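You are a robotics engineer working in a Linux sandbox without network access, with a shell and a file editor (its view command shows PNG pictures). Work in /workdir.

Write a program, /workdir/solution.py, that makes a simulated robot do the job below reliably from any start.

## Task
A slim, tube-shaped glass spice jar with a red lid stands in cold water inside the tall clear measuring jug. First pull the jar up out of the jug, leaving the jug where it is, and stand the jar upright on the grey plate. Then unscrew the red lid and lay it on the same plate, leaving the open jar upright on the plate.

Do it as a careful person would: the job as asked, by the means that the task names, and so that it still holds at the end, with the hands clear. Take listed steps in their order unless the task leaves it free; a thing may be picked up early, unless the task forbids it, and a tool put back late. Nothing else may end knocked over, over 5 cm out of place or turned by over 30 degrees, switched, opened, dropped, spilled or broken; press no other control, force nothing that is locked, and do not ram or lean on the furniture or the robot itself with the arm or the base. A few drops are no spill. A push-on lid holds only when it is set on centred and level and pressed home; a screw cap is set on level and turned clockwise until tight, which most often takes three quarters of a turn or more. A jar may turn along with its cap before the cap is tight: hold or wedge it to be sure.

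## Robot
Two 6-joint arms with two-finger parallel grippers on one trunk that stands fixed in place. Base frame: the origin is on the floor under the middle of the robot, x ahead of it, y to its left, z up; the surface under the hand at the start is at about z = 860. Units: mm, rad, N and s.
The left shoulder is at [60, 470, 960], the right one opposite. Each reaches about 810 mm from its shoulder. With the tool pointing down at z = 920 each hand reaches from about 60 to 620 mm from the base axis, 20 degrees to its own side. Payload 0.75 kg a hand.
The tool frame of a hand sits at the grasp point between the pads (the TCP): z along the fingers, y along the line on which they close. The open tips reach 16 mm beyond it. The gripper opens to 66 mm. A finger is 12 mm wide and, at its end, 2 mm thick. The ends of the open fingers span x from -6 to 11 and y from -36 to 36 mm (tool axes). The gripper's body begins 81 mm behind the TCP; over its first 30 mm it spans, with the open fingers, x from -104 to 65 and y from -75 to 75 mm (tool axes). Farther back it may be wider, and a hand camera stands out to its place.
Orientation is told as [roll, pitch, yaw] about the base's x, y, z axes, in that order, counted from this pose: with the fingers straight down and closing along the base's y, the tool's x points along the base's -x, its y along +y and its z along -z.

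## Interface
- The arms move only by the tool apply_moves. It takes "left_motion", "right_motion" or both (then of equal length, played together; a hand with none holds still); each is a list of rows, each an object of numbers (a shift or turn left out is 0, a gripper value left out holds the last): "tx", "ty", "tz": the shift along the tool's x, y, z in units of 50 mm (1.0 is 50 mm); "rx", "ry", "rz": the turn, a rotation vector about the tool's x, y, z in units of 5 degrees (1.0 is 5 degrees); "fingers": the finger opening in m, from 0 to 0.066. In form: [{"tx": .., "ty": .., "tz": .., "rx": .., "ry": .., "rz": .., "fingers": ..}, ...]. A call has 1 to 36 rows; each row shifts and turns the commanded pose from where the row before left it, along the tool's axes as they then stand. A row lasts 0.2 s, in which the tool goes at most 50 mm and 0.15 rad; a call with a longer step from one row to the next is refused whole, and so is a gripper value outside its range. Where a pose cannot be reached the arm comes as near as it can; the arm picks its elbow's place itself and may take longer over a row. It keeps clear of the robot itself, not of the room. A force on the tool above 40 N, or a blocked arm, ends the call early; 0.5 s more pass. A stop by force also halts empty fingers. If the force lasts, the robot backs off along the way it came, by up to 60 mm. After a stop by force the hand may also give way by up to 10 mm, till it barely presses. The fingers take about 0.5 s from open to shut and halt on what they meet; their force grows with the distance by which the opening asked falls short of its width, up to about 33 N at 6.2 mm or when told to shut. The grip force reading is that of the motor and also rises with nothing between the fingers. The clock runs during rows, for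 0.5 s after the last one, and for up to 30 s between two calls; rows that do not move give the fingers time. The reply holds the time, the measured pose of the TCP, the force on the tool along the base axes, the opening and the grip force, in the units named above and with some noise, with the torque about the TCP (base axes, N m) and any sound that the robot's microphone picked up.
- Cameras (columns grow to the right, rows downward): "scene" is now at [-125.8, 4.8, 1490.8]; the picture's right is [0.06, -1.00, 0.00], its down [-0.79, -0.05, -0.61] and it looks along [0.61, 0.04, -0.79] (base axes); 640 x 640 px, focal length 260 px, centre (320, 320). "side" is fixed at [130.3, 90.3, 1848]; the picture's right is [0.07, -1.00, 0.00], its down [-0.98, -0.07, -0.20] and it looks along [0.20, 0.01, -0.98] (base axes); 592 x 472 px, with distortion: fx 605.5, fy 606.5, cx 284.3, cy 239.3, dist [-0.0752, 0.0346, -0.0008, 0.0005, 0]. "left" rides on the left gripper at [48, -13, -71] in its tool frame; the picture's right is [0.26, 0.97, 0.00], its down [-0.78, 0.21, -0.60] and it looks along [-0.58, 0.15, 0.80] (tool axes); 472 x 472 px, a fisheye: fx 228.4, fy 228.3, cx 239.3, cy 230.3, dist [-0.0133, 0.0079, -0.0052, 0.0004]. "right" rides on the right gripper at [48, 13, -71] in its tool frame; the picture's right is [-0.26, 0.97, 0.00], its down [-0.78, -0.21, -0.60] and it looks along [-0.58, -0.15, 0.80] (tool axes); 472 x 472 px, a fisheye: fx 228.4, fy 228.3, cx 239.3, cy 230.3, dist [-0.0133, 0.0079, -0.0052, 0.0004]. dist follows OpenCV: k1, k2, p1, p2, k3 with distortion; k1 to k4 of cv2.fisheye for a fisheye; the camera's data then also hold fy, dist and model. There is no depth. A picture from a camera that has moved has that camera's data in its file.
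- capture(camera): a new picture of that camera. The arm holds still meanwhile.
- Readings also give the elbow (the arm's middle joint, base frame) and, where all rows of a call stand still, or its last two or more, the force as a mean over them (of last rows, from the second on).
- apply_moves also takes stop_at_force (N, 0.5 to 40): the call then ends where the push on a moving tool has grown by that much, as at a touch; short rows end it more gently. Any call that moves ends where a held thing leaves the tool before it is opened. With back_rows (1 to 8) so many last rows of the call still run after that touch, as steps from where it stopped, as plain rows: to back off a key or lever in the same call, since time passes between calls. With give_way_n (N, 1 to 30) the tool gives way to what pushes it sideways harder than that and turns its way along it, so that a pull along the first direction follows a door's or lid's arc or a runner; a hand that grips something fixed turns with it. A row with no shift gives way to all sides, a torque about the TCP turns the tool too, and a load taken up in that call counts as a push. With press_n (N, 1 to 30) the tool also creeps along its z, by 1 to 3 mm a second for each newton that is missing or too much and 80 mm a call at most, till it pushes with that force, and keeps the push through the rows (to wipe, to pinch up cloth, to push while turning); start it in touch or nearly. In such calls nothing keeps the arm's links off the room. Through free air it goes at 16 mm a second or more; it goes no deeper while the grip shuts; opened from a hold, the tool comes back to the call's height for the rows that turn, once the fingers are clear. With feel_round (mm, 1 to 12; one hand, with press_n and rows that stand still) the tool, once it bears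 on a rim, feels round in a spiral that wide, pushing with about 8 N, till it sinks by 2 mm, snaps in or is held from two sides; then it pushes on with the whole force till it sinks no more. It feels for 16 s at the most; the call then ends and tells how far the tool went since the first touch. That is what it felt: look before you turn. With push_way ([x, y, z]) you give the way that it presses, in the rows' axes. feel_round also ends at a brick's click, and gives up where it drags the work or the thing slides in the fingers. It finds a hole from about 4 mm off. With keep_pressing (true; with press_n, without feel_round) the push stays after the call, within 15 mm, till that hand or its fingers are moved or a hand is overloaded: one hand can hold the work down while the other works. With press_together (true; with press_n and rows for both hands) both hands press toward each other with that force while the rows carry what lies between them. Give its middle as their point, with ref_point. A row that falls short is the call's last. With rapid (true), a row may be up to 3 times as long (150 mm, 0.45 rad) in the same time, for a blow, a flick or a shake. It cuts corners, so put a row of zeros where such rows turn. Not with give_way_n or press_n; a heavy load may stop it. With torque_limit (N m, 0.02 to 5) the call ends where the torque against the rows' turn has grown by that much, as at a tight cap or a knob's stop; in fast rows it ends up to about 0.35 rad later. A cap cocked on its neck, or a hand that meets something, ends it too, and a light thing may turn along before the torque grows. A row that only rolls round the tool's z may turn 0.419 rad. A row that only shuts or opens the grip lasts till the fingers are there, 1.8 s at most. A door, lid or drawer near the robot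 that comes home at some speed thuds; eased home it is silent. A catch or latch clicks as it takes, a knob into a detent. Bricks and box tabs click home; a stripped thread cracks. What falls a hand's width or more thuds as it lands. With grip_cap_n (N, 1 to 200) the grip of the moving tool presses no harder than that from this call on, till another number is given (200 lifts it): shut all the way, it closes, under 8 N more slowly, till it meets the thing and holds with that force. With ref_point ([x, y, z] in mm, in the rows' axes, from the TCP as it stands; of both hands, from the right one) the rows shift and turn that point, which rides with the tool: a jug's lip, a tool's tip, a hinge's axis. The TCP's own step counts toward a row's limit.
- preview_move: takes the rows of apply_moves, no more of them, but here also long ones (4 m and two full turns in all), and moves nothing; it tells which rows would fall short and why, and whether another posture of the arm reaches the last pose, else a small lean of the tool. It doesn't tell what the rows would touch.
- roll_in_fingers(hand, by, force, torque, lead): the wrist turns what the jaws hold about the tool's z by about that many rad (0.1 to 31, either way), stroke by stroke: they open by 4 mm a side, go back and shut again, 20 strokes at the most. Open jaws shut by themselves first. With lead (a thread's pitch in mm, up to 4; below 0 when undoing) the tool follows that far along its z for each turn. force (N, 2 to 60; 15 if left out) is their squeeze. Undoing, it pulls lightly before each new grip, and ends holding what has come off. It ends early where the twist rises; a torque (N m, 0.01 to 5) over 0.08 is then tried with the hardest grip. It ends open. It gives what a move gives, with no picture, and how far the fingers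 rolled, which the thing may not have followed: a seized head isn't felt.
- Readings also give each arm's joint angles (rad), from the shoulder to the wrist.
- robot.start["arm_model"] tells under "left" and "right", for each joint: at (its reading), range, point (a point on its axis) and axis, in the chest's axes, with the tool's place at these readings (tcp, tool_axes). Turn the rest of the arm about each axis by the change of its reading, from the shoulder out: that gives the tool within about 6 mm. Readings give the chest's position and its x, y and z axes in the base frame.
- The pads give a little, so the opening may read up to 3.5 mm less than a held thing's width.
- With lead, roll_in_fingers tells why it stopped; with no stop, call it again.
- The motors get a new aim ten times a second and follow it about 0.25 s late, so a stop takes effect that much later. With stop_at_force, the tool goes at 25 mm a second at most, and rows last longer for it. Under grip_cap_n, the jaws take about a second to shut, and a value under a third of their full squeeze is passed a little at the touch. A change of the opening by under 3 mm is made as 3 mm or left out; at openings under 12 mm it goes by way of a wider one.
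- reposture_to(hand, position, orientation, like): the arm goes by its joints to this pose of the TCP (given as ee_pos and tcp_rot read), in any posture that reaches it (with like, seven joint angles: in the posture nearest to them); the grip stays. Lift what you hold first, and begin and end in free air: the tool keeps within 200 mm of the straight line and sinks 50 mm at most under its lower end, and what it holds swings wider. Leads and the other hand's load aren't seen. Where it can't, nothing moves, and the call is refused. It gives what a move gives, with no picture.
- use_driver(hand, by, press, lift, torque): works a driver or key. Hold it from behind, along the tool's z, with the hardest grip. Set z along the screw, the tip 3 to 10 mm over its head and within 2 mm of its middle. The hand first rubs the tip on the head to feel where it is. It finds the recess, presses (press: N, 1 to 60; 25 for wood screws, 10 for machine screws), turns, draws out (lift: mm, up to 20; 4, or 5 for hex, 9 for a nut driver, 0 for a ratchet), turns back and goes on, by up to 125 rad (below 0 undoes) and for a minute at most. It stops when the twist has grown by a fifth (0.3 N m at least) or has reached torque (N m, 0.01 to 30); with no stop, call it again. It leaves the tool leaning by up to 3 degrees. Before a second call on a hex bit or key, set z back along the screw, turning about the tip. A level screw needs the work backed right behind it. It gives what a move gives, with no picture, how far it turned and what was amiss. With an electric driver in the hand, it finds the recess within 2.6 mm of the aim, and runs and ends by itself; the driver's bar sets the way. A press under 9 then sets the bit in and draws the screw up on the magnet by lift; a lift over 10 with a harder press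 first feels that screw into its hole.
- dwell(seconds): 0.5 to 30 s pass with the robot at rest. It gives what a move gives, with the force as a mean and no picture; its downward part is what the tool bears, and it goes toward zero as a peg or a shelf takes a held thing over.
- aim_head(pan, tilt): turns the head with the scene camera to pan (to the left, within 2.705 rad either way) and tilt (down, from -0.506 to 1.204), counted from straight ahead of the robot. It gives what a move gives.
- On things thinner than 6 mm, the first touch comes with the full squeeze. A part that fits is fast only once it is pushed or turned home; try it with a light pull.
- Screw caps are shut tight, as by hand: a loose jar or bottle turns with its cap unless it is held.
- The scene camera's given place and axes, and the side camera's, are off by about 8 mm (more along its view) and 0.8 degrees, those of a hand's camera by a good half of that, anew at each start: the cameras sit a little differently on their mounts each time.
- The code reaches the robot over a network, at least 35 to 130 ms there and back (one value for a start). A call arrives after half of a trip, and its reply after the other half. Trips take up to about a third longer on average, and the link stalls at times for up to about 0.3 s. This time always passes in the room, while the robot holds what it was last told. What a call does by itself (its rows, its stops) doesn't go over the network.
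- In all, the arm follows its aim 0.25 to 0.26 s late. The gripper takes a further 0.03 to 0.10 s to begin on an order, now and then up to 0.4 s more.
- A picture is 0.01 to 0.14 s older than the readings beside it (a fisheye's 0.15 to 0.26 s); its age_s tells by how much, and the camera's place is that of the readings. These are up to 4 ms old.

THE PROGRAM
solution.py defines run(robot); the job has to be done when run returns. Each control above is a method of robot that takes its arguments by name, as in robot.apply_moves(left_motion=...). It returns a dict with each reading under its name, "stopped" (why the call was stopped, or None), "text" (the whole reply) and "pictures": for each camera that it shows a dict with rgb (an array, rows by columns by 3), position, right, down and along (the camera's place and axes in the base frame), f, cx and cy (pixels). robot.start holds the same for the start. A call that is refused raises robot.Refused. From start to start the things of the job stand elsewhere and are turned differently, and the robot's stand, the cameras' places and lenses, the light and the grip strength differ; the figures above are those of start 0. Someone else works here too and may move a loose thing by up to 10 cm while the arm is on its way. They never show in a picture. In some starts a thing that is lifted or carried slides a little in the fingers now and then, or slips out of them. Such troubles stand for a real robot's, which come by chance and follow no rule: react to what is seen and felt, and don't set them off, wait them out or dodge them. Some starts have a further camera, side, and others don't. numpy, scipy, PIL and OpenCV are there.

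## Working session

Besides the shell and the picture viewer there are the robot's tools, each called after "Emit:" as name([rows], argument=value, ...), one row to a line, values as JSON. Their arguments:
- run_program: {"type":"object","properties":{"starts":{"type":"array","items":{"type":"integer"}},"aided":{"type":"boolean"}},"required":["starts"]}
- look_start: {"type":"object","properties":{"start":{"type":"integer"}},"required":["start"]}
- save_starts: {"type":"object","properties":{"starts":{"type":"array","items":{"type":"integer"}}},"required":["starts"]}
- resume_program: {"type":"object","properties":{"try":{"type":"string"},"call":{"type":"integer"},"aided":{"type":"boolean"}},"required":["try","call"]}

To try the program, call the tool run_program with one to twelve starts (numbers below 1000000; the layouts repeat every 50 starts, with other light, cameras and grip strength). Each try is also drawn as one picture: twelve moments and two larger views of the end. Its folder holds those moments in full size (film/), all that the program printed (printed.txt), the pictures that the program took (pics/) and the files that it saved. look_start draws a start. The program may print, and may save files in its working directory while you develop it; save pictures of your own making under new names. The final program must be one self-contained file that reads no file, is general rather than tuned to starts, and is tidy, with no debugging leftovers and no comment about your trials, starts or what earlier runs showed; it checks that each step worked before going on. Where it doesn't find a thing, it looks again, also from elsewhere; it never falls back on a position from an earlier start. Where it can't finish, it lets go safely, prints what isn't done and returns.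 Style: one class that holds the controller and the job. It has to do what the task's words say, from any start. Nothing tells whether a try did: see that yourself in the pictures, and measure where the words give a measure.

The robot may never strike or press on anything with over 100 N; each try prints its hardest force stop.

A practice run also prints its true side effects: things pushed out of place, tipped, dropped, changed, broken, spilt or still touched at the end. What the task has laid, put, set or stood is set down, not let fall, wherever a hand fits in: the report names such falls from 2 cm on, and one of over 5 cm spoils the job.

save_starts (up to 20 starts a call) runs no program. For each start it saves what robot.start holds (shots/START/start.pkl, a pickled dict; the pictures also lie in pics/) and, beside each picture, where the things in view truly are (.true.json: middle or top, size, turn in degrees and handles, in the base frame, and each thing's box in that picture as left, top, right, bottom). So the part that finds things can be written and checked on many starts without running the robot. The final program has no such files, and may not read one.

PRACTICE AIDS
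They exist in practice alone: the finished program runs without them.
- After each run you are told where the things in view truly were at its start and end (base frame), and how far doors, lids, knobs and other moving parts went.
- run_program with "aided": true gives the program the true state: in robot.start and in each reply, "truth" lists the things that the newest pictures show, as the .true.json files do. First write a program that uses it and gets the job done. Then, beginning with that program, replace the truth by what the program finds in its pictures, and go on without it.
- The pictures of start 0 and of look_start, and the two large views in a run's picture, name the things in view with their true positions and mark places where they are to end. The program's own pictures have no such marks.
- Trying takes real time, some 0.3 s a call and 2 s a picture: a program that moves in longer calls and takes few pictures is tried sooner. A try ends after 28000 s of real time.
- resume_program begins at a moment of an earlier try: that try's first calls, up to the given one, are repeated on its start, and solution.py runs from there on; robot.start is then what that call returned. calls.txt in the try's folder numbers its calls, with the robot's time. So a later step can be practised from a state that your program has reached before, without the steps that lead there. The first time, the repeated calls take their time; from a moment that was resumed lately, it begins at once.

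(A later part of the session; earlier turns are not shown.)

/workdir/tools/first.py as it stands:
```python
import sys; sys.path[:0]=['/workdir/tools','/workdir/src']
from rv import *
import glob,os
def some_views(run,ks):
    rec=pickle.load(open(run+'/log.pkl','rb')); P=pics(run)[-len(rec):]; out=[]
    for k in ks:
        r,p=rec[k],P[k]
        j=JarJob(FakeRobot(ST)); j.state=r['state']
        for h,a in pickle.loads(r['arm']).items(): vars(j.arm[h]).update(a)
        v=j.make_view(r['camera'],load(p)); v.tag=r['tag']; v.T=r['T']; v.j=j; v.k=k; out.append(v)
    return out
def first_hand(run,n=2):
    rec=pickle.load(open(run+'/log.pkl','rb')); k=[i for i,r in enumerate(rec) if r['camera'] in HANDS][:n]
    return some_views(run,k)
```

```bash
cd /workdir && sed -n 420,540p src/job.py; diff src/job_v7.py src/job.py; diff src/core_v7.py src/core.py; cat src/exp15.py; cat src/devbase.py; cat mk.sh; cat tools/brief.sh
```

```text
                self.lid_off = True
                return
            self.let_go(hand, 56)
        raise Unfinished("the lid does not come off")

    def lay_lid(self):
        hand = self.worker
        if not self.arm[hand].load:
            found = self.find(self.spot_lid, PLATE_FLOOR_Z + LID_HEIGHT)
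            if not found:
                raise Unfinished("the lid is not found")
            self.pick_up(hand, found[1], -3, LID_HEIGHT)
        elif norm(self.held(hand)[0] - self.seated_top()) < 50:
            position, axes = self.pose(hand)
            position = position + self.seat.axis * 28
            self.move(hand, [(position, axes), (position, leaning(self.outward(hand, position), 0))], 10.0)
            self.check_lid(hand)
        self.find_plate_anew(hand)
        self.place_from_above(hand, lambda view: self.plate - self.outward(hand, self.plate) * 32)
        self.rise(hand)
        self.lid_offset = (self.inspect(LID_HEIGHT)[1] - self.plate) * [1, 1, 0]

    def take_back(self):
        """The worker takes the jar out of the holder's hand, gripping it below its shoulder."""
        worker, holder, axis, axes = self.worker, self.holder, self.seat.axis, self.seat.axes
        if not self.arm[worker].load:
            top = self.seated_top()
            self.fingers(worker, 66)
            self.settle(worker, *pads_at(top + axis * 25, axes), via=[pads_at(top + axis * 70, axes)])
            self.settle(worker, *pads_at(top - axis * BODY_DEPTH, axes), step=10.0)
            self.grip(worker, top, axis)
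        self.let_go(holder)
        self.back_off(holder)
        self.lift(worker)
        self.withdraw(holder)

    def beside_lid(self, view):
        seen = self.spot_lid(view, self.plate + UP * LID_HEIGHT, 60)
        if seen:
            self.lid_offset = (seen[0] - self.plate) * [1, 1, 0]
        return self.plate + self.lid_offset + 57 * unit(5 * self.outward(self.worker, self.plate) - self.lid_offset)

    def stand_open_jar(self):
        if self.arm[self.holder].load:
            self.take_back()
        if self.arm[self.worker].load:
            self.find_plate_anew(self.worker)
            self.place_from_above(self.worker, self.beside_lid)
            self.rise(self.worker)
        view, _ = self.inspect(LID_HEIGHT)
        if not self.sees_mouth(view, self.beside_lid(view) + UP * JAR_HEIGHT):
            raise Unfinished("the open jar is not seen standing on the plate")
        self.withdraw(self.worker)

    def clear_hands(self):
        """Find out what each hand still holds, and take the empty ones out of the way."""
        self.call("dwell", seconds=1.0)
        for hand in sorted(HANDS, key=self.sideways):
            if self.arm[hand].load and not self.gripping(hand):
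                self.arm[hand].load = None
            if not self.arm[hand].load:
                if self.state[hand + "_gripper_force"] > 2:
                    self.fingers(hand, np.clip(self.opening(hand) + 8, 46, 66))
                self.withdraw(hand)
                self.fingers(hand, 66)

    def put_down(self):
        """Set down whatever is still held: back into the jug, or else on the plate."""
        if self.seat and self.arm[self.holder].load and not self.lid_off:
            self.let_go(self.worker)
        for hand in sorted(HANDS, key=self.sideways):
            if self.arm[hand].load:
                if self.seat and hand == self.holder:
                    self.take_back()
                    hand = self.worker
                spot = self.plate + self.outward(hand, self.plate) * (-32 if self.arm[hand].load_height == LID_HEIGHT else 25)
                if not self.sideways(hand):
                    spot = spot if self.worker else self.jug
                    self.lift(hand)
                    self.carry(hand, at_height(spot, CARRY_Z))
                self.carry(hand, spot + UP * 38, within=3)
                self.set_down(hand, spot, 53)
                self.withdraw(hand)

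    def attempt(self, step, tries):
        for failures in range(tries):
            self.failures = failures
            try:
                step()
                return True
            except (Unfinished, self.robot.Refused) as trouble:
                print(f"Trouble in {step.__name__}: {trouble}")
                if step != self.clear_hands:
                    self.attempt(self.clear_hands, 2)
        return False

    def run(self):
        steps = {"pull the jar out and stand it on the plate": self.stand_jar,
                 "unscrew the lid": self.unscrew,
                 "lay the lid on the plate": self.lay_lid,
                 "leave the open jar upright on the plate": self.stand_open_jar}
        for hand in HANDS:
            self.make_view(hand, self.robot.start["pictures"][hand])
        self.attempt(self.clear_hands, 2)
        for done, step in enumerate(steps.values()):
            if not self.attempt(step, 6):
                print("Not done: " + "; ".join(list(steps)[done:]) + ".")
                if not self.attempt(self.put_down, 2):
                    print("A hand may still hold something: it found no safe place to let go.")
                return
        print("Done: the open jar and its lid are on the plate.")
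151c151
<         """The lid's top, and how far it lies off the jug's middle."""
---
>         """A view into the jug, the lid's top, and how far that lies off the jug's middle."""
162c162,173
<         return top, (top - water - self.plumb * WATER_DEPTH) * [1, 1, 0]
---
>         return view, top, at_height(top - water - self.plumb * WATER_DEPTH, 0)
> 
>     def way_into_jug(self, hand, top, axis, offset):
>         """The tool's axes with which the fingers keep square to the lid and as far as may be from the jug's wall."""
>         def cost(tool):
>             position, axes = self.reaching(hand, top, tool)
>             spokes = position + corners @ axes.T - (top - offset)
>             return norm(np.cross(spokes, self.plumb)).max() + 25 * max(abs(axes[:, 1] @ axis) - 0.1, 0)
> 
>         corners = np.vstack([(FINGER_CORNERS + [0, 23, 0]) * [1, side, 1] for side in (-1, 1)])
>         headings = [turn(UP * roll) @ self.outward(hand, top) for roll in np.linspace(-2.7, 2.7, 55)]
>         return min((leaning(heading, lean, self.plumb) for heading in headings for lean in (0, 0.1, 0.2, 0.3)), key=cost)
165c176
<         """Take the jar by its lid, with the fingers narrow and leaning away from the jug's wall, and lift it out."""
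---
>         """Take the jar by its lid, with the fingers narrow and clear of the jug's wall, and lift it out."""
167c178
<             return self.reaching(hand, point - offset / 7, leaning(heading, lean, self.plumb))
---
>             return self.reaching(hand, point - tool[:, 0] * (tool[:, 0] @ offset) / 7, tool)
169c180
<         top, offset = self.look_into_jug(hand, top)
---
>         view, top, offset = self.look_into_jug(hand, top)
171d181
<             heading, lean = self.outward(hand, top), JUG_LEAN
172a183
>             tool = leaning(self.outward(hand, top), JUG_LEAN, self.plumb)
174,176d184
<             heading, lean = self.rolled(hand, top, offset, 2.5), min(norm(offset) / 70, 0.4)
<             if pose_at(top)[1][:, 2] @ heading < 0:
<                 heading, lean = -heading, 0.0
178a187
>             tool = self.way_into_jug(hand, top, max(axes, key=lambda a: self.fit_red(view, top, a, LID, 8)[2]), offset)
180c189
<         self.ease_to(hand, *pose_at(top + self.plumb * (2.5 + 5 * lean)))
---
>         self.ease_to(hand, *pose_at(top + self.plumb * (2.5 + 5 * abs(tool[:, 0] @ self.plumb))))
206c215,216
<         heading = self.rolled(hand, top - axis * 48, axis, 2.85)
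---
>         outward = self.outward(hand, top - axis * 48)
>         heading = turn(UP * np.clip(np.arctan2(np.cross(outward, axis)[2], outward @ axis), -2.85, 2.85)) @ outward
33a34
> FINGER_CORNERS = np.array([(21, 27, -31), (-20, 5.3, -35), (-1.2, 2.4, 16), (8.4, 2.4, 16)])
262,266d262
< 
<     def rolled(self, hand, point, way, limit):
<         """The heading nearest to a way that the wrist has over a point when it rolls by no more than a limit."""
<         outward = self.outward(hand, point)
<         return turn(UP * np.clip(np.arctan2(np.cross(outward, way)[2], outward @ way), -limit, limit)) @ outward
def make_state(j,ang,kind):
    hand,top,_=j.find(j.spot_lid,967.); _,top,_=j.look_into_jug(hand,top); c=top.copy()
    h=turn(UP*np.clip(ang,-2.7,2.7))@j.outward(hand,top)
    def pp(point,lean): return j.reaching(hand,point-h*14*lean,leaning(h,lean,j.plumb))
    log('angle',np.degrees(ang),kind)
    j.fingers(hand,45); top,_=j.close_in(hand,top,[UP],lambda p:pp(p,.05),[(55,3,45),(28,2,45)]); j.ease_to(hand,*pp(top+UP*6,.05)); j.fingers(hand,0)
    if kind=='lean':
        g=c-h*10; j.move(hand,[pp(top+UP*18,.1),pp(g+UP*18,.1),pp(g+UP*5,.1)],5.); j.fingers(hand,45); j.fingers(hand,0,4)
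        j.move(hand,[pp(c+h*35+UP*9,.2)],4.)
    else:
        g=c+h*kind; j.move(hand,[pp(top+UP*18,.05),pp(g+UP*18,.05),pp(g+UP*5,.05)],5.)
    j.fingers(hand,45); j.rise(hand); j.fingers(hand,66); j.withdraw(hand); j.look('scene')
def run(robot):
    j=Dev(robot)
    for hand in HANDS: j.make_view(hand,robot.start["pictures"][hand])
    j.clear_hands()
    rng=np.random.default_rng(int(abs(robot.start['right_ee_pos'][0]*100)))
    j.mark('make')
    try: make_state(j,rng.uniform(1.3,np.pi)*rng.choice([-1,1]),['lean','lean',28,28][rng.integers(4)])
    except Unfinished as e: log('MAKE FAIL',e); j.clear_hands()
    log('MADE',j.tr(),j.T['measuring jug']['centre'],j.T['measuring jug']['yaw'])
    j.attempt(j.stand_jar,3); j.look('scene'); log('END',j.tr(),j.T['measuring jug']['centre'],j.T['measuring jug']['yaw'])
    j.mark('end')


np.set_printoptions(suppress=True,precision=1,linewidth=220)
import pickle,traceback
LOG=open('log.txt','w')
def log(*a): print(*a,file=LOG,flush=True)
def deg(v): return np.degrees(v[:2])
class Dev(JarJob):
    known=('stopped','text','time','pictures','truth','stops so far')
    def __init__(self,robot,resume=None):
        self.rec=[]; self.T={}; self.tag=''; self.n=0; self.marks={}; self.npic=0
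        if resume:
            self.__dict__.update(pickle.loads(pickle.load(open('/workdir/runs/'+resume[0]+'/marks.pkl','rb'))[resume[1]])); self.robot=robot
        else: super().__init__(robot)
        self.take(robot.start)
    def mark(self,name):
        self.state={k:x for k,x in self.state.items() if k not in('pictures','text','truth')}
        self.marks[name]=pickle.dumps({k:v for k,v in vars(self).items() if k not in('robot','marks','rec')}); pickle.dump(self.marks,open('marks.pkl','wb')); log('== MARK',name,'call',self.n,'t',self.state['time']); self.tag=name
    def take(self,r):
        for t in r.get('truth') or []:
            old=self.T.get(t['name'])
            if old and t['name'] in('measuring jug','side plate') and np.linalg.norm(np.subtract(old['centre'],t['centre']))>1.5: log('   MOVED',t['name'],old['centre'],t['centre'],t['yaw'])
            self.T[t['name']]=t
    def call(self,control,**a):
        r=super().call(control,**a); self.take(r); self.n+=1
        if r.get('stopped'): log('   STOP',self.n,r['stopped'])
        for k,x in r.items():
            if k not in self.known and not k.startswith(('left_','right_','chest','head','stopped')) and 'joints allow' not in k and x is not None: log('   KEY',k,x)
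        if control=='roll_in_fingers':
            for h in HANDS: self.show('roll',h)
        return r
    def play(self,hand,rows,**k):
        super().play(hand,rows,**k)
        if getattr(self,'goal',None) is not None: self.errs.append(self.pose(hand)[0]-self.goal)
    def settle(self,hand,position,*a,**k):
        self.goal=position; self.errs=[]
        try: super().settle(hand,position,*a,**k)
        finally: self.goal=None
        log('   settle',hand[0],position,*self.errs,'lead',self.arm[hand].lead)
    def look(self,camera):
        r=self.robot.capture(camera=camera); self.take(r); v=self.make_view(camera,r['pictures'][camera]); self.n+=1
        self.rec.append(dict(camera=camera,state={k:x for k,x in self.state.items() if k not in('pictures','text','truth')},tag=self.tag,T=dict(self.T),arm=pickle.dumps({h:vars(a) for h,a in self.arm.items()})))
        pickle.dump(self.rec,open('log.pkl','wb')); log(f'  look #{len(self.rec)-1}',camera,self.tr())
        return v
    def tr(self):
        return ' | '.join(f"{n[-3:]} {np.array(self.T[n]['centre'],int)} t{self.T[n]['tilt']} y{self.T[n]['yaw']:.0f}" for n in('lid','saffron jar') if n in self.T)
    def show(self,tag,h):
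        p,R=self.pose(h)
        log('  ',tag,h,self.state['time'],p,'z',R[:,2]*57.3,'F',self.state[h+'_contact_force'],'T',self.state[h+'_ft_torque'],'op',self.opening(h),self.state[h+'_gripper_force'],self.tr())
    def fit_red(self,view,top,axis,*a,**k):
        r=super().fit_red(view,top,axis,*a,**k); log('     red',view.camera,top,deg(axis),'->',r[0],deg(r[1]),f'{r[2]:.2f}'); return r
    def fit_plate(self,view,c):
        r=super().fit_plate(view,c); self.pf.append(r); return r
    def set_down(self,hand,spot,*a):
        self.sd=[]; z=self.carrying(hand,spot)[0][2]
        try: super().set_down(hand,spot,*a)
        finally:
            log('   down',hand,' '.join(f'{c-z:.0f}/{p-z:.1f}/{f:.0f}' for c,p,f in self.sd[-8:-1] )); self.sd=None
    def move(self,hand,path,*a):
        super().move(hand,path,*a)
        if getattr(self,'sd',None) is not None: self.sd.append((path[-1][0][2],self.pose(hand)[0][2],self.state[hand+'_contact_force'][2]))
    def see_plate(self,view,*a,**k):
        self.pf=[]; r=super().see_plate(view,*a,**k); 
        log('     plate',view.camera,r,[round(float(f[1]),2) for f in self.pf],'true',self.T.get('side plate',{}).get('centre')); return r
    def see_water(self,view,top):
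        r=super().see_water(view,top); log('     water',None if r is None else r-top); return r
    def ease_to(self,hand,position,*a,**k):
        self.goal=position; self.errs=[]
        try: super().ease_to(hand,position,*a,**k)
        finally: self.goal=None
        log('   ease',hand[0],position,*self.errs,'lead',self.arm[hand].lead)
    def rise(self,hand):
        self.show('rise',hand); super().rise(hand)
    def grip(self,hand,*a,**k):
        try: super().grip(hand,*a,**k)
        finally: self.show('grip',hand)
    def let_go(self,hand,*a):
        self.show('before',hand); super().let_go(hand,*a); self.show('let go',hand)
    def calibrate(self,v):
        super().calibrate(v); log('cal',v.camera,self.arm[v.camera].calibrated,self.arm[v.camera].camera_place)
    def attempt(self,step,tries):
        def f():
            if step.__name__!='clear_hands': self.mark(step.__name__+('_again' if step.__name__ in self.marks else ''))
            try: step()
            except Exception as e:
                log('UNFINISHED',step.__name__,repr(e),' < '.join(fr.name for fr in traceback.extract_tb(e.__traceback__)[::-1])); raise
        f.__name__=step.__name__
        return super().attempt(step if step.__name__=='clear_hands' else f,tries)
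def stages(robot,names,resume=None):
    j=Dev(robot,resume); go=not resume
    for n in names:
        go=go or n==resume[1]
        try:
            if go: j.mark(n); getattr(j,n)()
        except Exception as e: log('UNFINISHED',repr(e),traceback.format_exc()[-600:]); print('UNFINISHED',n,repr(e)); return j
    j.mark('end'); return j
cat src/core.py src/job.py > src/whole.py; cat src/whole.py src/devbase.py src/$1.py > solution.py; python3 -m py_compile solution.py
for d in runs/$1_start*; do echo "== $d $(tail -1 $d/log.txt | cut -c1-60) | $(tail -1 $d/printed.txt | cut -c1-100)"; grep -h "UNFIN\|STOP\|KEY\|MOVED" $d/log.txt | cut -c1-${2:-200}; done
```

```bash
cd /workdir && for s in 5008 5103; do echo "=========== $s"; sed -n '/MADE/,$p' runs/038_start$s/log.txt | cut -c1-230 | head -70; done
```

```text
=========== 5008
MADE lid [429  36 958] t0 y-87 | jar [429  36 914] t0 y-87 [448.0, 61.0, 932.0] 7.0
== MARK stand_jar call 27 t 51.1
  look #6 scene lid [429  36 958] t0 y-87 | jar [429  36 914] t0 y-87
     plate scene [ 379.8 -164.5  867.5] [0.84, 0.0, 0.0, 0.0] true [387.0, -175.0, 870.0]
  look #7 scene lid [429  36 958] t0 y-87 | jar [429  36 914] t0 y-87
     red scene [ 372.5   49.7 1002.7] [-21.6  52.2] -> [385.6  50.3 990.7] [-21.6  51.9] 0.63
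     red scene [ 612.  -376.7  839.7] [ 14.7 -54. ] -> [ 617.2 -376.8  836.9] [ 14.7 -53.9] 0.60
     red scene [427.7  49.1 965.5] [0. 0.] -> [444.   50.2 947.7] [ 0.1 -2. ] 1.00
     red scene [ 704.4 -140.2  969.8] [0. 0.] -> [ 700.1 -136.9  972.5] [26.5  8.3] 0.45
     red scene [ 488.2 -305.4  958.3] [0. 0.] -> [ 483.2 -300.8  958.7] [31.2  7.8] 0.70
     red scene [427.7  49.1 965.5] [0. 0.] -> [425.2  48.3 965.4] [0. 0.] 0.98
   settle l [ 370.1  111.9 1077. ] [ 0.5 -3.7 -1.5] lead [-0.2  2.   1.1]
  look #8 left lid [429  36 958] t0 y-87 | jar [429  36 914] t0 y-87
     red left [438.   41.4 926. ] [-45.9  33. ] -> [442.7  37.4 916.7] [-45.   33.1] 0.63
     red left [433.9  45.7 967.6] [0. 0.] -> [440.8  39.2 953.1] [-4.2 -1.8] 1.00
     red left [510.   -3.7 970.2] [0. 0.] -> [503.3   5.4 978.9] [16.5 14.7] 0.32
     red left [433.9  45.7 967.6] [0. 0.] -> [435.4  45.3 966.9] [ 0. -0.] 0.53
   settle l [ 437.6   42.7 1036.1] [ 0.2  2.4 -2.1] lead [-0.4 -0.4  3.2]
  look #9 left lid [429  36 958] t0 y-87 | jar [429  36 914] t0 y-87
     red left [433.9  45.2 966.9] [0. 0.] -> [437.9  41.5 957.1] [-1.6 -2.7] 0.98
     red left [508.7  -8.2 970.3] [0. 0.] -> [503.3  -4.2 974.1] [30.9  2.8] 0.32
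     red left [433.9  45.2 966.9] [0. 0.] -> [438.1  41.9 957.1] [-0. -0.] 0.95
     water [  7.5  28.5 -57. ]
     red left [438.1  41.9 957.1] [-3.  -4.5] -> [437.5  41.4 957.6] [-3.  -4.5] 0.97
     red left [438.1  41.9 957.1] [ -5.7 -19.7] -> [436.4  38.9 958.1] [ -5.7 -19.7] 0.68
     red left [438.1  41.9 957.1] [ -6.8 -26. ] -> [436.4  37.9 956.9] [ -6.8 -26. ] 0.60
   settle l [ 429.    38.  1024.9] [-0.7  0.8 -2.2] lead [ 0.3 -1.2  5.4]
  look #10 left lid [429  36 958] t0 y-87 | jar [429  36 914] t0 y-87
     red left [437.   40.1 958. ] [-3.  -4.5] -> [436.3  40.1 957.5] [-3.  -4.5] 0.90
     red left [434.9  38.4 958.6] [ -5.7 -19.7] -> [435.9  37.9 956.9] [ -5.7 -19.7] 0.78
     red left [434.9  37.5 959.1] [ -6.8 -26. ] -> [436.   37.  955.8] [ -6.8 -26. ] 0.65
   settle l [432.   38.3 989.5] [ 1.  -0.5  2.2] [ 0.1 -0.1 -0.4] lead [-0.9 -0.7  3.6]
  look #11 left lid [429  36 958] t0 y-87 | jar [429  36 914] t0 y-87
     red left [435.2  38.5 958.6] [-3.  -4.5] -> [434.2  38.9 959.4] [-3.  -4.5] 0.87
     red left [433.1  36.9 959.5] [ -5.7 -19.7] -> [434.   36.3 957.5] [ -5.7 -19.7] 0.67
     red left [433.   36.1 960.1] [ -6.8 -26. ] -> [433.9  34.9 956.5] [ -6.8 -26. ] 0.53
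   settle l [431.   37.6 982.4] [ 0.6  0.9 -1.9] [0.3 0.  2.5] [-0.6 -0.4 -0.6] lead [-1.1 -1.3  3.6]
  look #12 left lid [429  36 958] t0 y-87 | jar [429  36 914] t0 y-87
     red left [434.1  38.2 960. ] [-3.  -4.5] -> [433.8  38.4 959.6] [-3.  -4.5] 0.82
     red left [433.   36.6 961.1] [ -5.7 -19.7] -> [433.2  36.5 958.7] [ -5.7 -19.7] 0.58
     red left [433.   36.6 961.1] [ -6.8 -26. ] -> [433.6  34.9 957. ] [ -6.8 -26. ] 0.53
   ease l [433.5  38.  963.3] [-1.7  0.7 -1.5] lead [-1.1 -1.3  3.6]
   grip left 82.4 [431.9  38.5 961.7] z [  3.7 -10.8 -56.1] F [-13.1, 14.9, -0.5] T [-0.12, -0.22, 0.1] op 38.6 32.7 lid [429  36 958] t0 y-87 | jar [429  36 914] t0 y-87
   STOP 46 stopped in row 8 (left hand): the held thing left the tool; the commanded pose is now the measured one
UNFINISHED stand_jar Unfinished('stopped in row 8 (left hand): the held thing left the tool; the commanded pose is now the measured one') play < play < settle < settle < lift < pull_out < fetch_jar < stand_jar < f
   rise left 88.0 [ 418.2   51.7 1037. ] z [  6.8 -13.9 -55.2] F [2.0, -1.6, 1.2] T [0.27, 0.24, -0.03] op 45.7 0.0 lid [418  87 950] t36 y-66 | jar [428  63 914] t36 y-66
== MARK stand_jar_again call 53 t 97.2
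  look #13 scene lid [418  87 950] t36 y-66 | jar [428  63 914] t36 y-66
     plate scene [ 380.  -164.6  867.3] [0.84, 0.0, 0.0, 0.03] true [387.0, -175.0, 870.0]
  look #14 scene lid [418  87 950] t36 y-66 | jar [428  63 914] t36 y-66
     red scene [449.8  95.6 911.3] [ -9.8 -56.4] -> [456.2  98.9 905.2] [ -9.8 -56.4] 0.45
     red scene [405.3  96.2 966.1] [0. 0.] -> [423.1  96.4 947.8] [  4.7 -21.8] 0.85
     red scene [ 701.3 -156.   974.4] [0. 0.] -> [ 703.3 -153.8  974.2] [  2.  -24.5] 0.52
     red scene [405.3  96.2 966.1] [0. 0.] -> [404.9  95.5 965.9] [0. 0.] 0.70
   settle l [ 380.9  121.5 1092.2] [-1.6  1.7  8.2] [1.4 0.8 1.1] lead [ 0.2 -2.5 -9.3]
  look #15 left lid [418  87 950] t36 y-66 | jar [428  63 914] t36 y-66
     red left [434.   81.1 889. ] [-56.7   8.2] -> [429.   88.2 905.5] [-56.7   8.2] 0.48
     red left [423.4  98.5 964.2] [0. 0.] -> [424.8  94.5 951.2] [-26.1  -7.8] 1.00
     red left [513.1   4.2 971.6] [0. 0.] -> [510.6  12.5 976.8] [ 9.5 22.2] 0.45
     red left [423.4  98.5 964.2] [0. 0.] -> [422.1  99.3 963.6] [0. 0.] 0.62
   settle l [ 424.6   96.7 1032. ] [ 1.6 -0.6 -1.2] lead [-1.4 -1.8 -8. ]
  look #16 left lid [418  87 950] t36 y-66 | jar [428  63 914] t36 y-66
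     red left [423.   96.5 962. ] [0. 0.] -> [422.6  95.9 956.6] [-9.9  6.3] 0.62
     red left [513.8   1.4 963.3] [0. 0.] -> [505.1   8.5 975.1] [ 10.8 -11.4] 0.53
     red left [423.   96.5 962. ] [0. 0.] -> [424.1  94.9 956.5] [-0.  0.] 0.63
     water [ 19.5 -24.  -57. ]
     red left [424.1  94.9 956.5] [-3.  -4.5] -> [424.7  93.8 954.9] [-3.  -4.5] 0.53
     red left [424.1  94.9 956.5] [-13.5  14.2] -> [422.2  96.5 956.4] [-13.5  14.2] 0.62
     red left [424.1  94.9 956.5] [-17.6  21.8] -> [422.1  97.5 955.4] [-17.6  21.8] 0.63
   settle l [ 419.2   88.2 1023.2] [-0.6 -1.1  1.1] lead [-0.7 -0.8 -9.1]
=========== 5103
MADE lid [402  67 956] t25 y-104 | jar [420  60 916] t25 y-104 [453.0, 72.0, 932.0] 6.0
== MARK stand_jar call 31 t 63.9
  look #6 scene lid [402  67 956] t25 y-104 | jar [420  60 916] t25 y-104
     plate scene [ 431.5 -201.6  862.6] [0.76, 0.0, 0.0, 0.32] true [437.0, -189.0, 870.0]
  look #7 scene lid [402  67 956] t25 y-104 | jar [420  60 916] t25 y-104
     red scene [487.6  70.6 870.2] [52.8 22.1] -> [487.9  70.4 870.3] [52.8 22.1] 0.48
     red scene [488.7  70.7 869.7] [52.8 22.1] -> [488.6  70.5 869.6] [52.8 22.1] 0.48
     red scene [389.4  52.4 968.5] [0. 0.] -> [407.6  54.2 950.4] [-0.3 -1.4] 1.00
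     red scene [ 691.6 -184.8  968.1] [0. 0.] -> [ 693.8 -184.9  968. ] [22.2 12.3] 0.72
     red scene [389.4  52.4 968.5] [0. 0.] -> [390.3  51.3 968.3] [0. 0.] 0.92
   settle l [ 353.3   98.2 1077. ] [-0.6 -1.9  0.2] lead [-1.   0.5 -7.9]
  look #8 left lid [402  67 956] t25 y-104 | jar [420  60 916] t25 y-104
     red left [427.9  23.4 905.7] [-35.5 -45. ] -> [436.6  17.5 891.5] [-35.5 -45. ] 0.45
     red left [403.4  52.4 964.8] [0. 0.] -> [409.   50.1 956.2] [7.4 3.9] 0.87
     red left [519.6 -17.9 967. ] [0. 0.] -> [526.6 -25.7 962.5] [  9.2 -17.5] 0.60
     red left [403.4  52.4 964.8] [0. 0.] -> [403.3  53.4 964.1] [0. 0.] 0.60
   settle l [ 405.5   50.7 1032.9] [-0.1  2.7 -1.1] lead [-0.9 -2.1 -6.8]
  look #9 left lid [402  67 956] t25 y-104 | jar [420  60 916] t25 y-104
     red left [400.7  55.1 964.1] [0. 0.] -> [397.6  57.7 964.2] [-12.8   9.8] 0.92
     red left [519.9 -28.5 963.4] [0. 0.] -> [507.6 -21.1 975. ] [  0.6 -16.8] 0.62
     red left [400.7  55.1 964.1] [0. 0.] -> [401.3  54.6 961.2] [-0. -0.] 0.78
     water [ 36.   6. -57.]
     red left [401.3  54.6 961.2] [0. 3.] -> [401.   55.5 962.1] [-0.  3.] 0.77
     red left [401.3  54.6 961.2] [-22.7  -2.9] -> [397.8  54.1 960.2] [-22.7  -2.9] 0.82
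     red left [401.3  54.6 961.2] [-31.1  -5.2] -> [396.   53.7 959.6] [-31.1  -5.2] 0.83
   MOVED measuring jug [453.0, 72.0, 932.0] [466.0, 88.0, 932.0] -19.0
   settle l [ 401.2   67.1 1027.2] [-0.4  0.3  0.8] lead [-0.5 -2.5 -7.6]
  look #10 left lid [419 105 949] t37 y-3 | jar [445  97 914] t37 y-3
     red left [407.7  68.5 954.1] [0. 3.] -> [416.2  68.2 953.9] [-0.  3.] 0.07
     red left [407.7  68.5 954.1] [-22.7  -2.9] -> [411.6  66.8 954.6] [-22.7  -2.9] 0.08
     red left [408.   67.6 954.2] [-31.1  -5.2] -> [410.7  66.6 959.4] [-31.1  -5.2] 0.10
UNFINISHED stand_jar Unfinished('the lid is not where it was') close_in < pull_out < fetch_jar < stand_jar < f
   rise left 81.8 [ 399.8   67.2 1024.3] z [ -8.4 -15.3 -54.6] F [-12.0, 11.4, -6.2] T [-0.26, -0.14, 0.0] op 45.8 0.0 lid [419 105 949] t37 y-3 | jar [445  97 914] t37 y-3
== MARK stand_jar_again call 46 t 93.2
  look #11 scene lid [419 105 949] t37 y-3 | jar [445  97 914] t37 y-3
     plate scene [ 431.2 -201.8  862.5] [0.78, 0.0, 0.0, 0.0] true [437.0, -189.0, 870.0]
  look #12 scene lid [419 105 949] t37 y-3 | jar [445  97 914] t37 y-3
     red scene [473.4 108.9 892.1] [40.4 40.4] -> [475.  109.9 888.7] [40.3 40.4] 0.50
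     red scene [399.7  87.  967.8] [0. 0.] -> [419.7  87.6 948.7] [ 12.2 -18.2] 1.00
     red scene [ 689.5 -184.6  967.3] [0. 0.] -> [ 698.9 -185.5  964.3] [22.6 12.2] 0.65
     red scene [ 684.1 -297.3  966.3] [0. 0.] -> [ 680.2 -296.5  970.2] [-15.4   7.1] 0.63
     red scene [399.7  87.  967.8] [0. 0.] -> [401.3  86.5 967.7] [0. 0.] 0.80
   settle l [ 374.8  116.3 1092.2] [-0.7  0.   1.1] lead [ 0.2 -2.5 -8.7]
  look #13 left lid [419 105 949] t37 y-3 | jar [445  97 914] t37 y-3
     red left [459.   47.7 830. ] [-56.3   0.1] -> [458.7  46.3 827.3] [-56.3   0.3] 0.43
     red left [417.2  92.8 965.1] [0. 0.] -> [421.9  90.3 951.5] [-5.4  9.7] 0.80
     red left [417.2  92.8 965.1] [0. 0.] -> [418.8  93.3 964.4] [-0. -0.] 0.47
   settle l [ 421.3   90.7 1032.9] [ 1.1 -0.6 -2.5] lead [-0.9 -1.9 -6.3]
  look #14 left lid [419 105 949] t37 y-3 | jar [445  97 914] t37 y-3
     red left [416.   95.5 964.4] [0. 0.] -> [415.5  95.8 960.3] [-11.5   3.5] 0.77
     red left [416.   95.5 964.4] [0. 0.] -> [418.3  94.3 957.9] [-0. -0.] 0.67
     water [ 34.5 -13.5 -57. ]
     red left [418.3  94.3 957.9] [0. 3.] -> [417.7  95.1 959. ] [-0.  3.] 0.68
     red left [418.3  94.3 957.9] [-21.6   9.3] -> [414.8  96.2 959.8] [-21.6   9.3] 0.70
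     red left [418.3  94.3 957.9] [-29.6  11.5] -> [413.9  96.1 957.1] [-29.6  11.5] 0.85
   MOVED measuring jug [466.0, 88.0, 932.0] [459.0, 87.0, 932.0] -30.0
   settle l [ 421.2  102.  1024.1] [ 0.2 -0.9  1.7] lead [-1.1 -1.  -8. ]
  look #15 left lid [416 111 947] t40 y-17 | jar [442  98 913] t40 y-17
     red left [420.6 101.8 956.8] [0. 3.] -> [414.  104.2 947.7] [0. 3.] 0.55
     red left [415.4 104.  959.1] [-21.6   9.3] -> [408.8 105.8 947.1] [-21.7   9.3] 0.71
     red left [413.8 105.3 959.9] [-29.6  11.5] -> [407.8 106.1 947.2] [-29.6  11.5] 0.78
   settle l [ 410.7  113.8 1013.8] [ 1.  -0.7  2.7] lead [ -2.2  -0.3 -10.7]
  look #16 left lid [416 112 947] t41 y-18 | jar [442  98 913] t41 y-18
     red left [412.2 104.3 945.3] [0. 3.] -> [415.8 104.1 948.3] [0. 3.] 0.35
     red left [408.5 105.  946.9] [-21.6   9.3] -> [408.4 106.1 947.2] [-21.7   9.3] 0.58
     red left [408.7 105.9 946.8] [-29.6  11.5] -> [409.  106.1 948. ] [-29.6  11.5] 0.72
   MOVED measuring jug [459.0, 87.0, 933.0] [454.0, 97.0, 938.0] -29.0
   MOVED measuring jug [454.0, 97.0, 938.0] [456.0, 97.0, 935.0] -27.0
   MOVED measuring jug [456.0, 97.0, 935.0] [454.0, 99.0, 937.0] -26.0
   MOVED measuring jug [454.0, 99.0, 937.0] [457.0, 103.0, 934.0] -23.0
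```

```bash
cd /workdir && for s in 5936; do echo "=========== $s"; sed -n '/MADE/,$p' runs/038_start$s/log.txt | cut -c1-230 | head -90; done
```

```text
=========== 5936
MADE lid [452  86 958] t0 y-103 | jar [452  86 914] t0 y-103 [460.0, 81.0, 932.0] 2.0
== MARK stand_jar call 32 t 58.5
  look #6 scene lid [452  86 958] t0 y-103 | jar [452  86 914] t0 y-103
     plate scene [ 449.5 -150.5  868.2] [0.91, 0.0, 0.16, 0.07] true [438.0, -150.0, 870.0]
  look #7 scene lid [452  86 958] t0 y-103 | jar [452  86 914] t0 y-103
     red scene [ 420.5   79.6 1008. ] [55.1 12.3] -> [ 422.1   79.  1000.1] [55.4 12.3] 0.42
     red scene [461.6  87.5 969.2] [0. 0.] -> [475.6  89.7 954. ] [8.3 2.7] 1.00
     red scene [461.6  87.5 969.2] [0. 0.] -> [459.3  86.  969. ] [0. 0.] 1.00
   settle l [ 401.5  141.6 1077. ] [3.2 2.1 0.9] lead [ 0.2 -0.9 -7.3]
  look #8 left lid [452  86 958] t0 y-103 | jar [452  86 914] t0 y-103
     red left [464.9  82.9 967.6] [0. 0.] -> [465.9  81.2 964. ] [-2.8 -2.2] 1.00
     red left [464.9  82.9 967.6] [0. 0.] -> [464.8  82.9 966.7] [-0. -0.] 1.00
   settle l [ 467.3   80.5 1035.8] [ 0.  -0.4 -2.3] lead [ 0.1 -0.6 -5. ]
  look #9 left lid [452  86 958] t0 y-103 | jar [452  86 914] t0 y-103
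     red left [456.4  80.2 966.2] [0. 0.] -> [456.8  78.7 965.7] [-0.1 -1.6] 0.85
     red left [456.4  80.2 966.2] [0. 0.] -> [456.8  78.9 965.6] [-0. -0.] 0.83
     water [ -3.  -6. -57.]
     red left [456.8  78.9 965.6] [-3.  -1.5] -> [456.3  78.9 965.9] [-3.  -1.5] 0.82
     red left [456.8  78.9 965.6] [1.1 3.6] -> [456.8  79.4 965.8] [1.1 3.6] 0.80
     red left [456.8  78.9 965.6] [3.2 6.2] -> [457.4  79.7 965.6] [3.1 6.2] 0.77
   settle l [ 448.2   81.4 1032.7] [ 0.6 -0.4  2.6] lead [-0.4 -0.2 -7.5]
  look #10 left lid [452  86 958] t0 y-103 | jar [452  86 914] t0 y-103
     red left [457.8  77.9 965.5] [-3.  -1.5] -> [457.2  79.  966. ] [-3.  -1.5] 0.70
     red left [458.7  78.8 966. ] [1.1 3.6] -> [457.7  79.5 966.6] [1.1 3.6] 0.87
     red left [458.7  79.8 966.3] [3.2 6.2] -> [458.1  80.1 966.5] [3.1 6.2] 0.83
   settle l [454.1  81.8 998.2] [-0.3  0.2  0. ] lead [-0.1 -0.4 -7.6]
  look #11 left lid [452  86 958] t0 y-103 | jar [452  86 914] t0 y-103
     red left [455.7  77.8 965.6] [-3.  -1.5] -> [454.4  78.1 967. ] [-3.  -1.5] 0.88
     red left [456.7  79.6 966.5] [1.1 3.6] -> [455.1  79.2 966.9] [1.1 3.6] 0.93
     red left [456.7  79.6 966.5] [3.2 6.2] -> [455.5  79.9 966.6] [3.1 6.2] 0.88
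   settle l [452.7  81.5 989.6] [ 1.2 -1.6 -1.3] [-1.1  0.2 -0.9] lead [-0.2  1.  -5.5]
  look #12 left lid [452  86 958] t0 y-103 | jar [452  86 914] t0 y-103
     red left [454.1  77.5 965.9] [-3.  -1.5] -> [454.1  78.  966.9] [-3.  -1.5] 0.88
     red left [455.1  78.3 966.4] [1.1 3.6] -> [454.9  79.5 966.3] [1.1 3.6] 0.87
     red left [456.1  79.2 967. ] [3.2 6.2] -> [455.1  79.8 966.5] [3.1 6.2] 0.73
   ease l [454.8  80.1 969.3] [-1.9  0.3  3.4] [-1.7 -0.9  2.1] [-1.3 -2.   0.4] lead [  3.3   1.6 -10.9]
   grip left 86.5 [454.3  78.5 969.7] z [  7.5  -3.2 -56.7] F [-3.4, 0.5, 8.8] T [0.35, 0.47, 0.04] op 38.8 33.0 lid [455  86 959] t1 y-103 | jar [454  86 914] t1 y-103
   settle l [ 420.2   88.7 1133. ] [ 2.8  3.5 -4.5] lead [ 0.5 -1.9 -6.4]
  look #13 left lid [ 419  104 1110] t20 y141 | jar [ 427   92 1068] t19 y141
     red left [ 419.1   99.3 1119.1] [-15.2  15.4] -> [ 418.1  100.9 1118.5] [-15.2  15.4] 0.81
     red left [ 427.5   97.2 1112.1] [-15.2  15.4] -> [ 418.1  100.9 1118.4] [-15.2  15.4] 0.81
     red left [ 425.6   92.7 1096.7] [-15.2  15.4] -> [ 428.3   91.1 1094.3] [-15.2  15.4] 0.33
   settle l [ 200.7   59.3 1061.5] [-0.4  0.2 -2.3] lead [ 1.  -2.  -4.1]
  look #14 left lid [ 199   70 1052] t5 y81 | jar [ 196   71 1007] t5 y81
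     red left [ 200.5   61.1 1057.1] [-0.3 -0.4] -> [ 199.8   60.5 1059.1] [-0.3 -0.4] 0.84
     red left [ 198.9   55.9 1048.2] [-0.3 -0.4] -> [ 199.6   60.4 1058.3] [-0.3 -0.4] 0.80
     red left [ 198.9   56.7 1035.5] [-0.3 -0.4] -> [ 199.7   60.1 1057.3] [-0.3 -0.4] 0.81
   settle r [ 179.3  -17.6 1034.5] [-2.1 -3.3 -6.5] [ 0.3  0.5 -0.1] lead [1.7 2.8 6.7]
  look #15 right lid [ 199   70 1051] t5 y81 | jar [ 196   71 1007] t5 y81
     red right [ 192.9   70.4 1050.6] [1.7 2.1] -> [ 193.3   72.4 1050.4] [1.7 0.9] 0.98
   settle r [ 182.2   30.6 1016.8] [-1.3 -0.4 -0.5] lead [3.1 3.2 7.2]
  look #16 right lid [ 200   70 1051] t5 y81 | jar [ 196   71 1007] t5 y81
     red right [ 192.7   69.5 1051.1] [1.8 0.4] -> [ 194.4   71.8 1051.2] [2.3 0.5] 0.97
   STOP 64 stopped in row 5 (right hand): the force on the tool passed its limit at 40 N (the readings are from after the stop) (hand on the other arm); the commanded pose is now the measured one
UNFINISHED stand_jar Unfinished('stopped in row 5 (right hand): the force on the tool passed its limit at 40 N (the readings are from after the stop) (hand on the other arm); the commanded pose is now the measured one') play < pla
== MARK stand_jar_again call 70 t 126.4
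   settle l [ 200.5   59.  1060.1] [13.3  6.7  8.1] [-1.6  0.1 -1.4] lead [-10.7  -8.8 -10.7]
  look #17 left lid [ 198   69 1051] t5 y81 | jar [ 194   71 1007] t5 y81
     red left [ 198.3   61.8 1057.5] [ 0.2 -0.1] -> [ 198.3   60.2 1058.7] [ 0.2 -0.1] 0.82
     red left [ 197.6   55.8 1049.1] [ 0.2 -0.1] -> [ 198.4   60.2 1058.8] [ 0.2 -0.1] 0.82
     red left [ 197.4   57.4 1035.9] [ 0.2 -0.1] -> [ 198.2   59.8 1056.9] [ 0.2 -0.1] 0.77
   settle r [ 177.8  -18.1 1034.8] [-3.3 -2.3 -5.6] [ 2.8 -1.6  0.4] lead [0.6 3.8 5.3]
  look #18 right lid [ 198   70 1050] t6 y81 | jar [ 194   71 1006] t6 y81
     red right [ 193.3   70.  1049.9] [3.3 2.2] -> [ 193.4   70.8 1049.8] [3.1 0.6] 0.90
   settle r [ 181.6   29.2 1016.3] [-1.8  1.1 -1.5] [-0.2 -0.4  0.1] lead [2.6 3.2 6.7]
  look #19 right lid [ 199   70 1050] t6 y81 | jar [ 195   72 1005] t6 y81
     red right [ 193.1   69.4 1050.2] [3.1 0.4] -> [ 194.2   72.6 1050.3] [3.5 1.5] 1.00
   STOP 83 stopped in row 5 (right hand): the force on the tool passed its limit at 40 N (the readings are from after the stop) (hand on the other arm); the commanded pose is now the measured one
UNFINISHED stand_jar Unfinished('stopped in row 5 (right hand): the force on the tool passed its limit at 40 N (the readings are from after the stop) (hand on the other arm); the commanded pose is now the measured one') play < pla
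== MARK stand_jar_again call 89 t 159.7
   settle l [ 200.6   58.9 1060. ] [11.8  6.   6.3] [ 0.  -1.4  0. ] lead [-22.6 -13.4 -17. ]
  look #20 left lid [ 200   68 1052] t6 y81 | jar [ 195   69 1008] t6 y81
     red left [ 200.    59.4 1059.5] [0.1 0. ] -> [ 200.2   58.7 1060.3] [0.1 0. ] 0.77
     red left [ 199.2   54.2 1050.6] [0.1 0. ] -> [ 200.2   58.7 1060.3] [0.1 0. ] 0.77
     red left [ 199.1   55.  1037.8] [0.1 0. ] -> [ 200.1   58.6 1060.1] [0.1 0. ] 0.82
   settle r [ 179.4  -19.7 1036.3] [-2.8 -3.3 -5.6] [0.7 1.1 0.6] lead [2.  2.2 5. ]
  look #21 right lid [ 199   68 1051] t6 y81 | jar [ 195   70 1007] t6 y81
     red right [ 194.2   69.4 1050.7] [3.7 2.3] -> [ 194.3   71.4 1051. ] [3.3 2.1] 1.00
   settle r [ 182.4   29.  1018.7] [ 1.2 -1.   1.7] [ 0.8 -1.  -0.5] lead [0.  4.1 3.7]
  look #22 right lid [ 207   73 1051] t6 y81 | jar [ 203   75 1007] t6 y81
     red right [ 200.3   72.4 1051.8] [4.  1.5] -> [ 201.8   74.3 1051.4] [ 3.8 -0.4] 0.98
   STOP 102 stopped in row 3 (right hand): the force on the tool passed its limit at 40 N (the readings are from after the stop) (hand on the other arm); the commanded pose is now the measured one
UNFINISHED stand_jar Unfinished('stopped in row 3 (right hand): the force on the tool passed its limit at 40 N (the readings are from after the stop) (hand on the other arm); the commanded pose is now the measured one') play < pla
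  look #23 scene lid [ 214   78 1053] t6 y81 | jar [ 210   80 1008] t6 y81
END lid [ 214   78 1053] t6 y81 | jar [ 210   80 1008] t6 y81 [460.0, 81.0, 932.0] 2.0
== MARK end call 109 t 192.5
```

```bash
cd /workdir && ls runs/038_start5936 runs/038_start5936/film runs/038_start5936/pics | head -90; cat tools/clear.py; cat tools/t_opt.py
```

```text
runs/038_start5936:
calls.txt
film
film.png
log.pkl
log.txt
marks.pkl
pics
printed.txt
solution.py

runs/038_start5936/film:
00_0s.png
01_16s.png
02_34s.png
03_46s.png
04_59s.png
05_66s.png
06_85s.png
07_106s.png
08_128s.png
09_145s.png
10_174s.png
11_193s.png

runs/038_start5936/pics:
000_left.json
000_left.png
000_right.json
000_right.png
000_scene.json
000_scene.png
000_side.json
000_side.png
010_scene.json
010_scene.png
012_left.json
012_left.png
015_left.json
015_left.png
019_left.json
019_left.png
023_left.json
023_left.png
041_scene.json
041_scene.png
042_scene.json
042_scene.png
043_scene.json
043_scene.png
045_left.json
045_left.png
048_left.json
048_left.png
052_left.json
052_left.png
054_left.json
054_left.png
058_left.json
058_left.png
067_left.json
067_left.png
074_left.json
074_left.png
077_right.json
077_right.png
080_right.json
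080_right.png
096_left.json
096_left.png
099_right.json
099_right.png
103_right.json
103_right.png
118_left.json
118_left.png
122_right.json
122_right.png
125_right.json
125_right.png
134_scene.json
134_scene.png
import numpy as np
from scipy.spatial import cKDTree
from scipy.spatial.transform import Rotation
def box(x,y,z,d=3):
    g=[np.linspace(a,b,max(2,int(abs(b-a)/d)+1)) for a,b in (x,y,z)]
    P=np.stack(np.meshgrid(*g),-1).reshape(-1,3)
    m=np.zeros(len(P),bool)
    for k,(a,b) in enumerate((x,y,z)): m|=(P[:,k]==a)|(P[:,k]==b)
    return P[m]
def hand(op):
    h=op/2; parts={}
    parts['tip']=np.vstack([box((-3,10),(s*h,s*(h+7)),(0,16)) for s in(1,-1)])
    parts['blade']=np.vstack([box((-14,18),(s*(h+2),s*(h+18)),(-31,0)) for s in(1,-1)])
    parts['knuckle']=np.vstack([box((-24,29),(s*(h+5),s*(h+27)),(-66,-31)) for s in(1,-1)])
    parts['rail']=box((-22,22),(-75,75),(-95,-66))
    parts['fish']=box((22,65),(-30,30),(-95,-66))
    parts['dummy']=box((-111,-63),(-21,21),(-133,-96))
    parts['arm']=box((-63,35),(-30,30),(-150,-95))
    return parts
def leaning(out,lean):
    UP=np.array([0,0,1.]); z=out*np.sin(lean)-UP*np.cos(lean); y=np.cross(UP,out); return np.column_stack([np.cross(y,z),y,z])
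def clearance(pitch,h,yaw,lean,tcp_top=4):
    A=hand(39); B=hand(66)
    Ra=leaning(np.array([-np.cos(yaw),np.sin(yaw),0]),lean); Rb=leaning(np.array([1.,0,0]),np.pi/2-pitch)
    best=(1e9,)
    TB={k:cKDTree(v@Rb.T+[0,0,h]-Rb[:,0]*3.6) for k,v in B.items()}
    for ka,a in A.items():
        P=a@Ra.T+[0,0,103+tcp_top]-Ra[:,0]*3.6
        for kb,t in TB.items():
            d=t.query(P)[0].min()
            if d<best[0]: best=(round(d),ka,kb)
    low=min((v@Rb.T)[:,2].min() for v in B.values())+h
    return best,round(low)
if __name__=='__main__':
  for lean in (0,.15):
    for pitch,h in ((0,30),(10,60),(15,55),(15,62),(22,48),(22,55),(30,40)):
        print(lean,pitch,h,[ (y,*clearance(np.radians(pitch),h,np.radians(y),lean)[0]) for y in (0,30,45,60,135)],'low',clearance(np.radians(pitch),h,0,lean)[1])
import sys; sys.path[:0]=['/workdir/tools','/workdir/src']
from first import *
np.set_printoptions(suppress=True,precision=0,linewidth=200)
j=JarJob(FakeRobot(ST)); h='left'
edges=[((-1.2,.2,16),(-23.5,6.3,-46)),((8.4,2.4,16),(14.8,15.4,-15)),((14.8,15.4,-15),(20,22,-30)),((21,27,-31),(29,27,-40)),((29,27,-40),(29,27,-50)),((21,27,-31),(-24,27,-46)),((-24,27,-46),(-24,5,-46))]
F=np.vstack([np.linspace(a,b,12) for a,b in edges])+[0,23,0]; F=np.vstack([F,F*[1,-1,1]])
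def pen(pose,jug):
    P=pose[0]+F@pose[1].T; r=norm((P-jug)[:,:2])-52; d=JUG_RIM_Z-P[:,2]
    return np.minimum(r,d).max()
def H0(top,offset):
    pose_at=lambda p:j.reaching(h,p-offset/7,leaning(heading,lean))
    heading,lean=j.rolled(h,top,offset,2.5),min(norm(offset)/70,0.4)
    if pose_at(top)[1][:,2]@heading<0: heading,lean=-heading,0.
    return pose_at(top+UP*(2.5+5*lean))
def OPT(top,offset,jug):
    best=None
    for roll in np.arange(-2.8,2.81,0.1):
        heading=turn(UP*roll)@j.outward(h,top)
        for lean in (0,.1,.2,.3,.4):
            p=j.reaching(h,top+UP*(2.5+5*lean)-offset/7,leaning(heading,lean)); c=pen(p,jug)
            if best is None or c<best[0]: best=(c,roll,lean,np.degrees(p[1][2,1]))
    return best
if __name__=='__main__':
  for jug in ((390,243),(440,150),(440,60),(490,117)):
    jug=np.array([*jug,0.]); print('jug',jug,j.distance(h,jug))
    for a in range(-180,180,30):
        offset=turn(UP*np.radians(a))@j.outward(h,jug)*29; top=jug+offset+UP*967; p=H0(top,offset)
        print('  %4d H0 %5.1f side tilt %3.0f | opt %5.1f roll %4.1f lean %.1f side %3.0f'%(a,pen(p,jug),np.degrees(p[1][2,1]),*OPT(top,offset,jug)))
```

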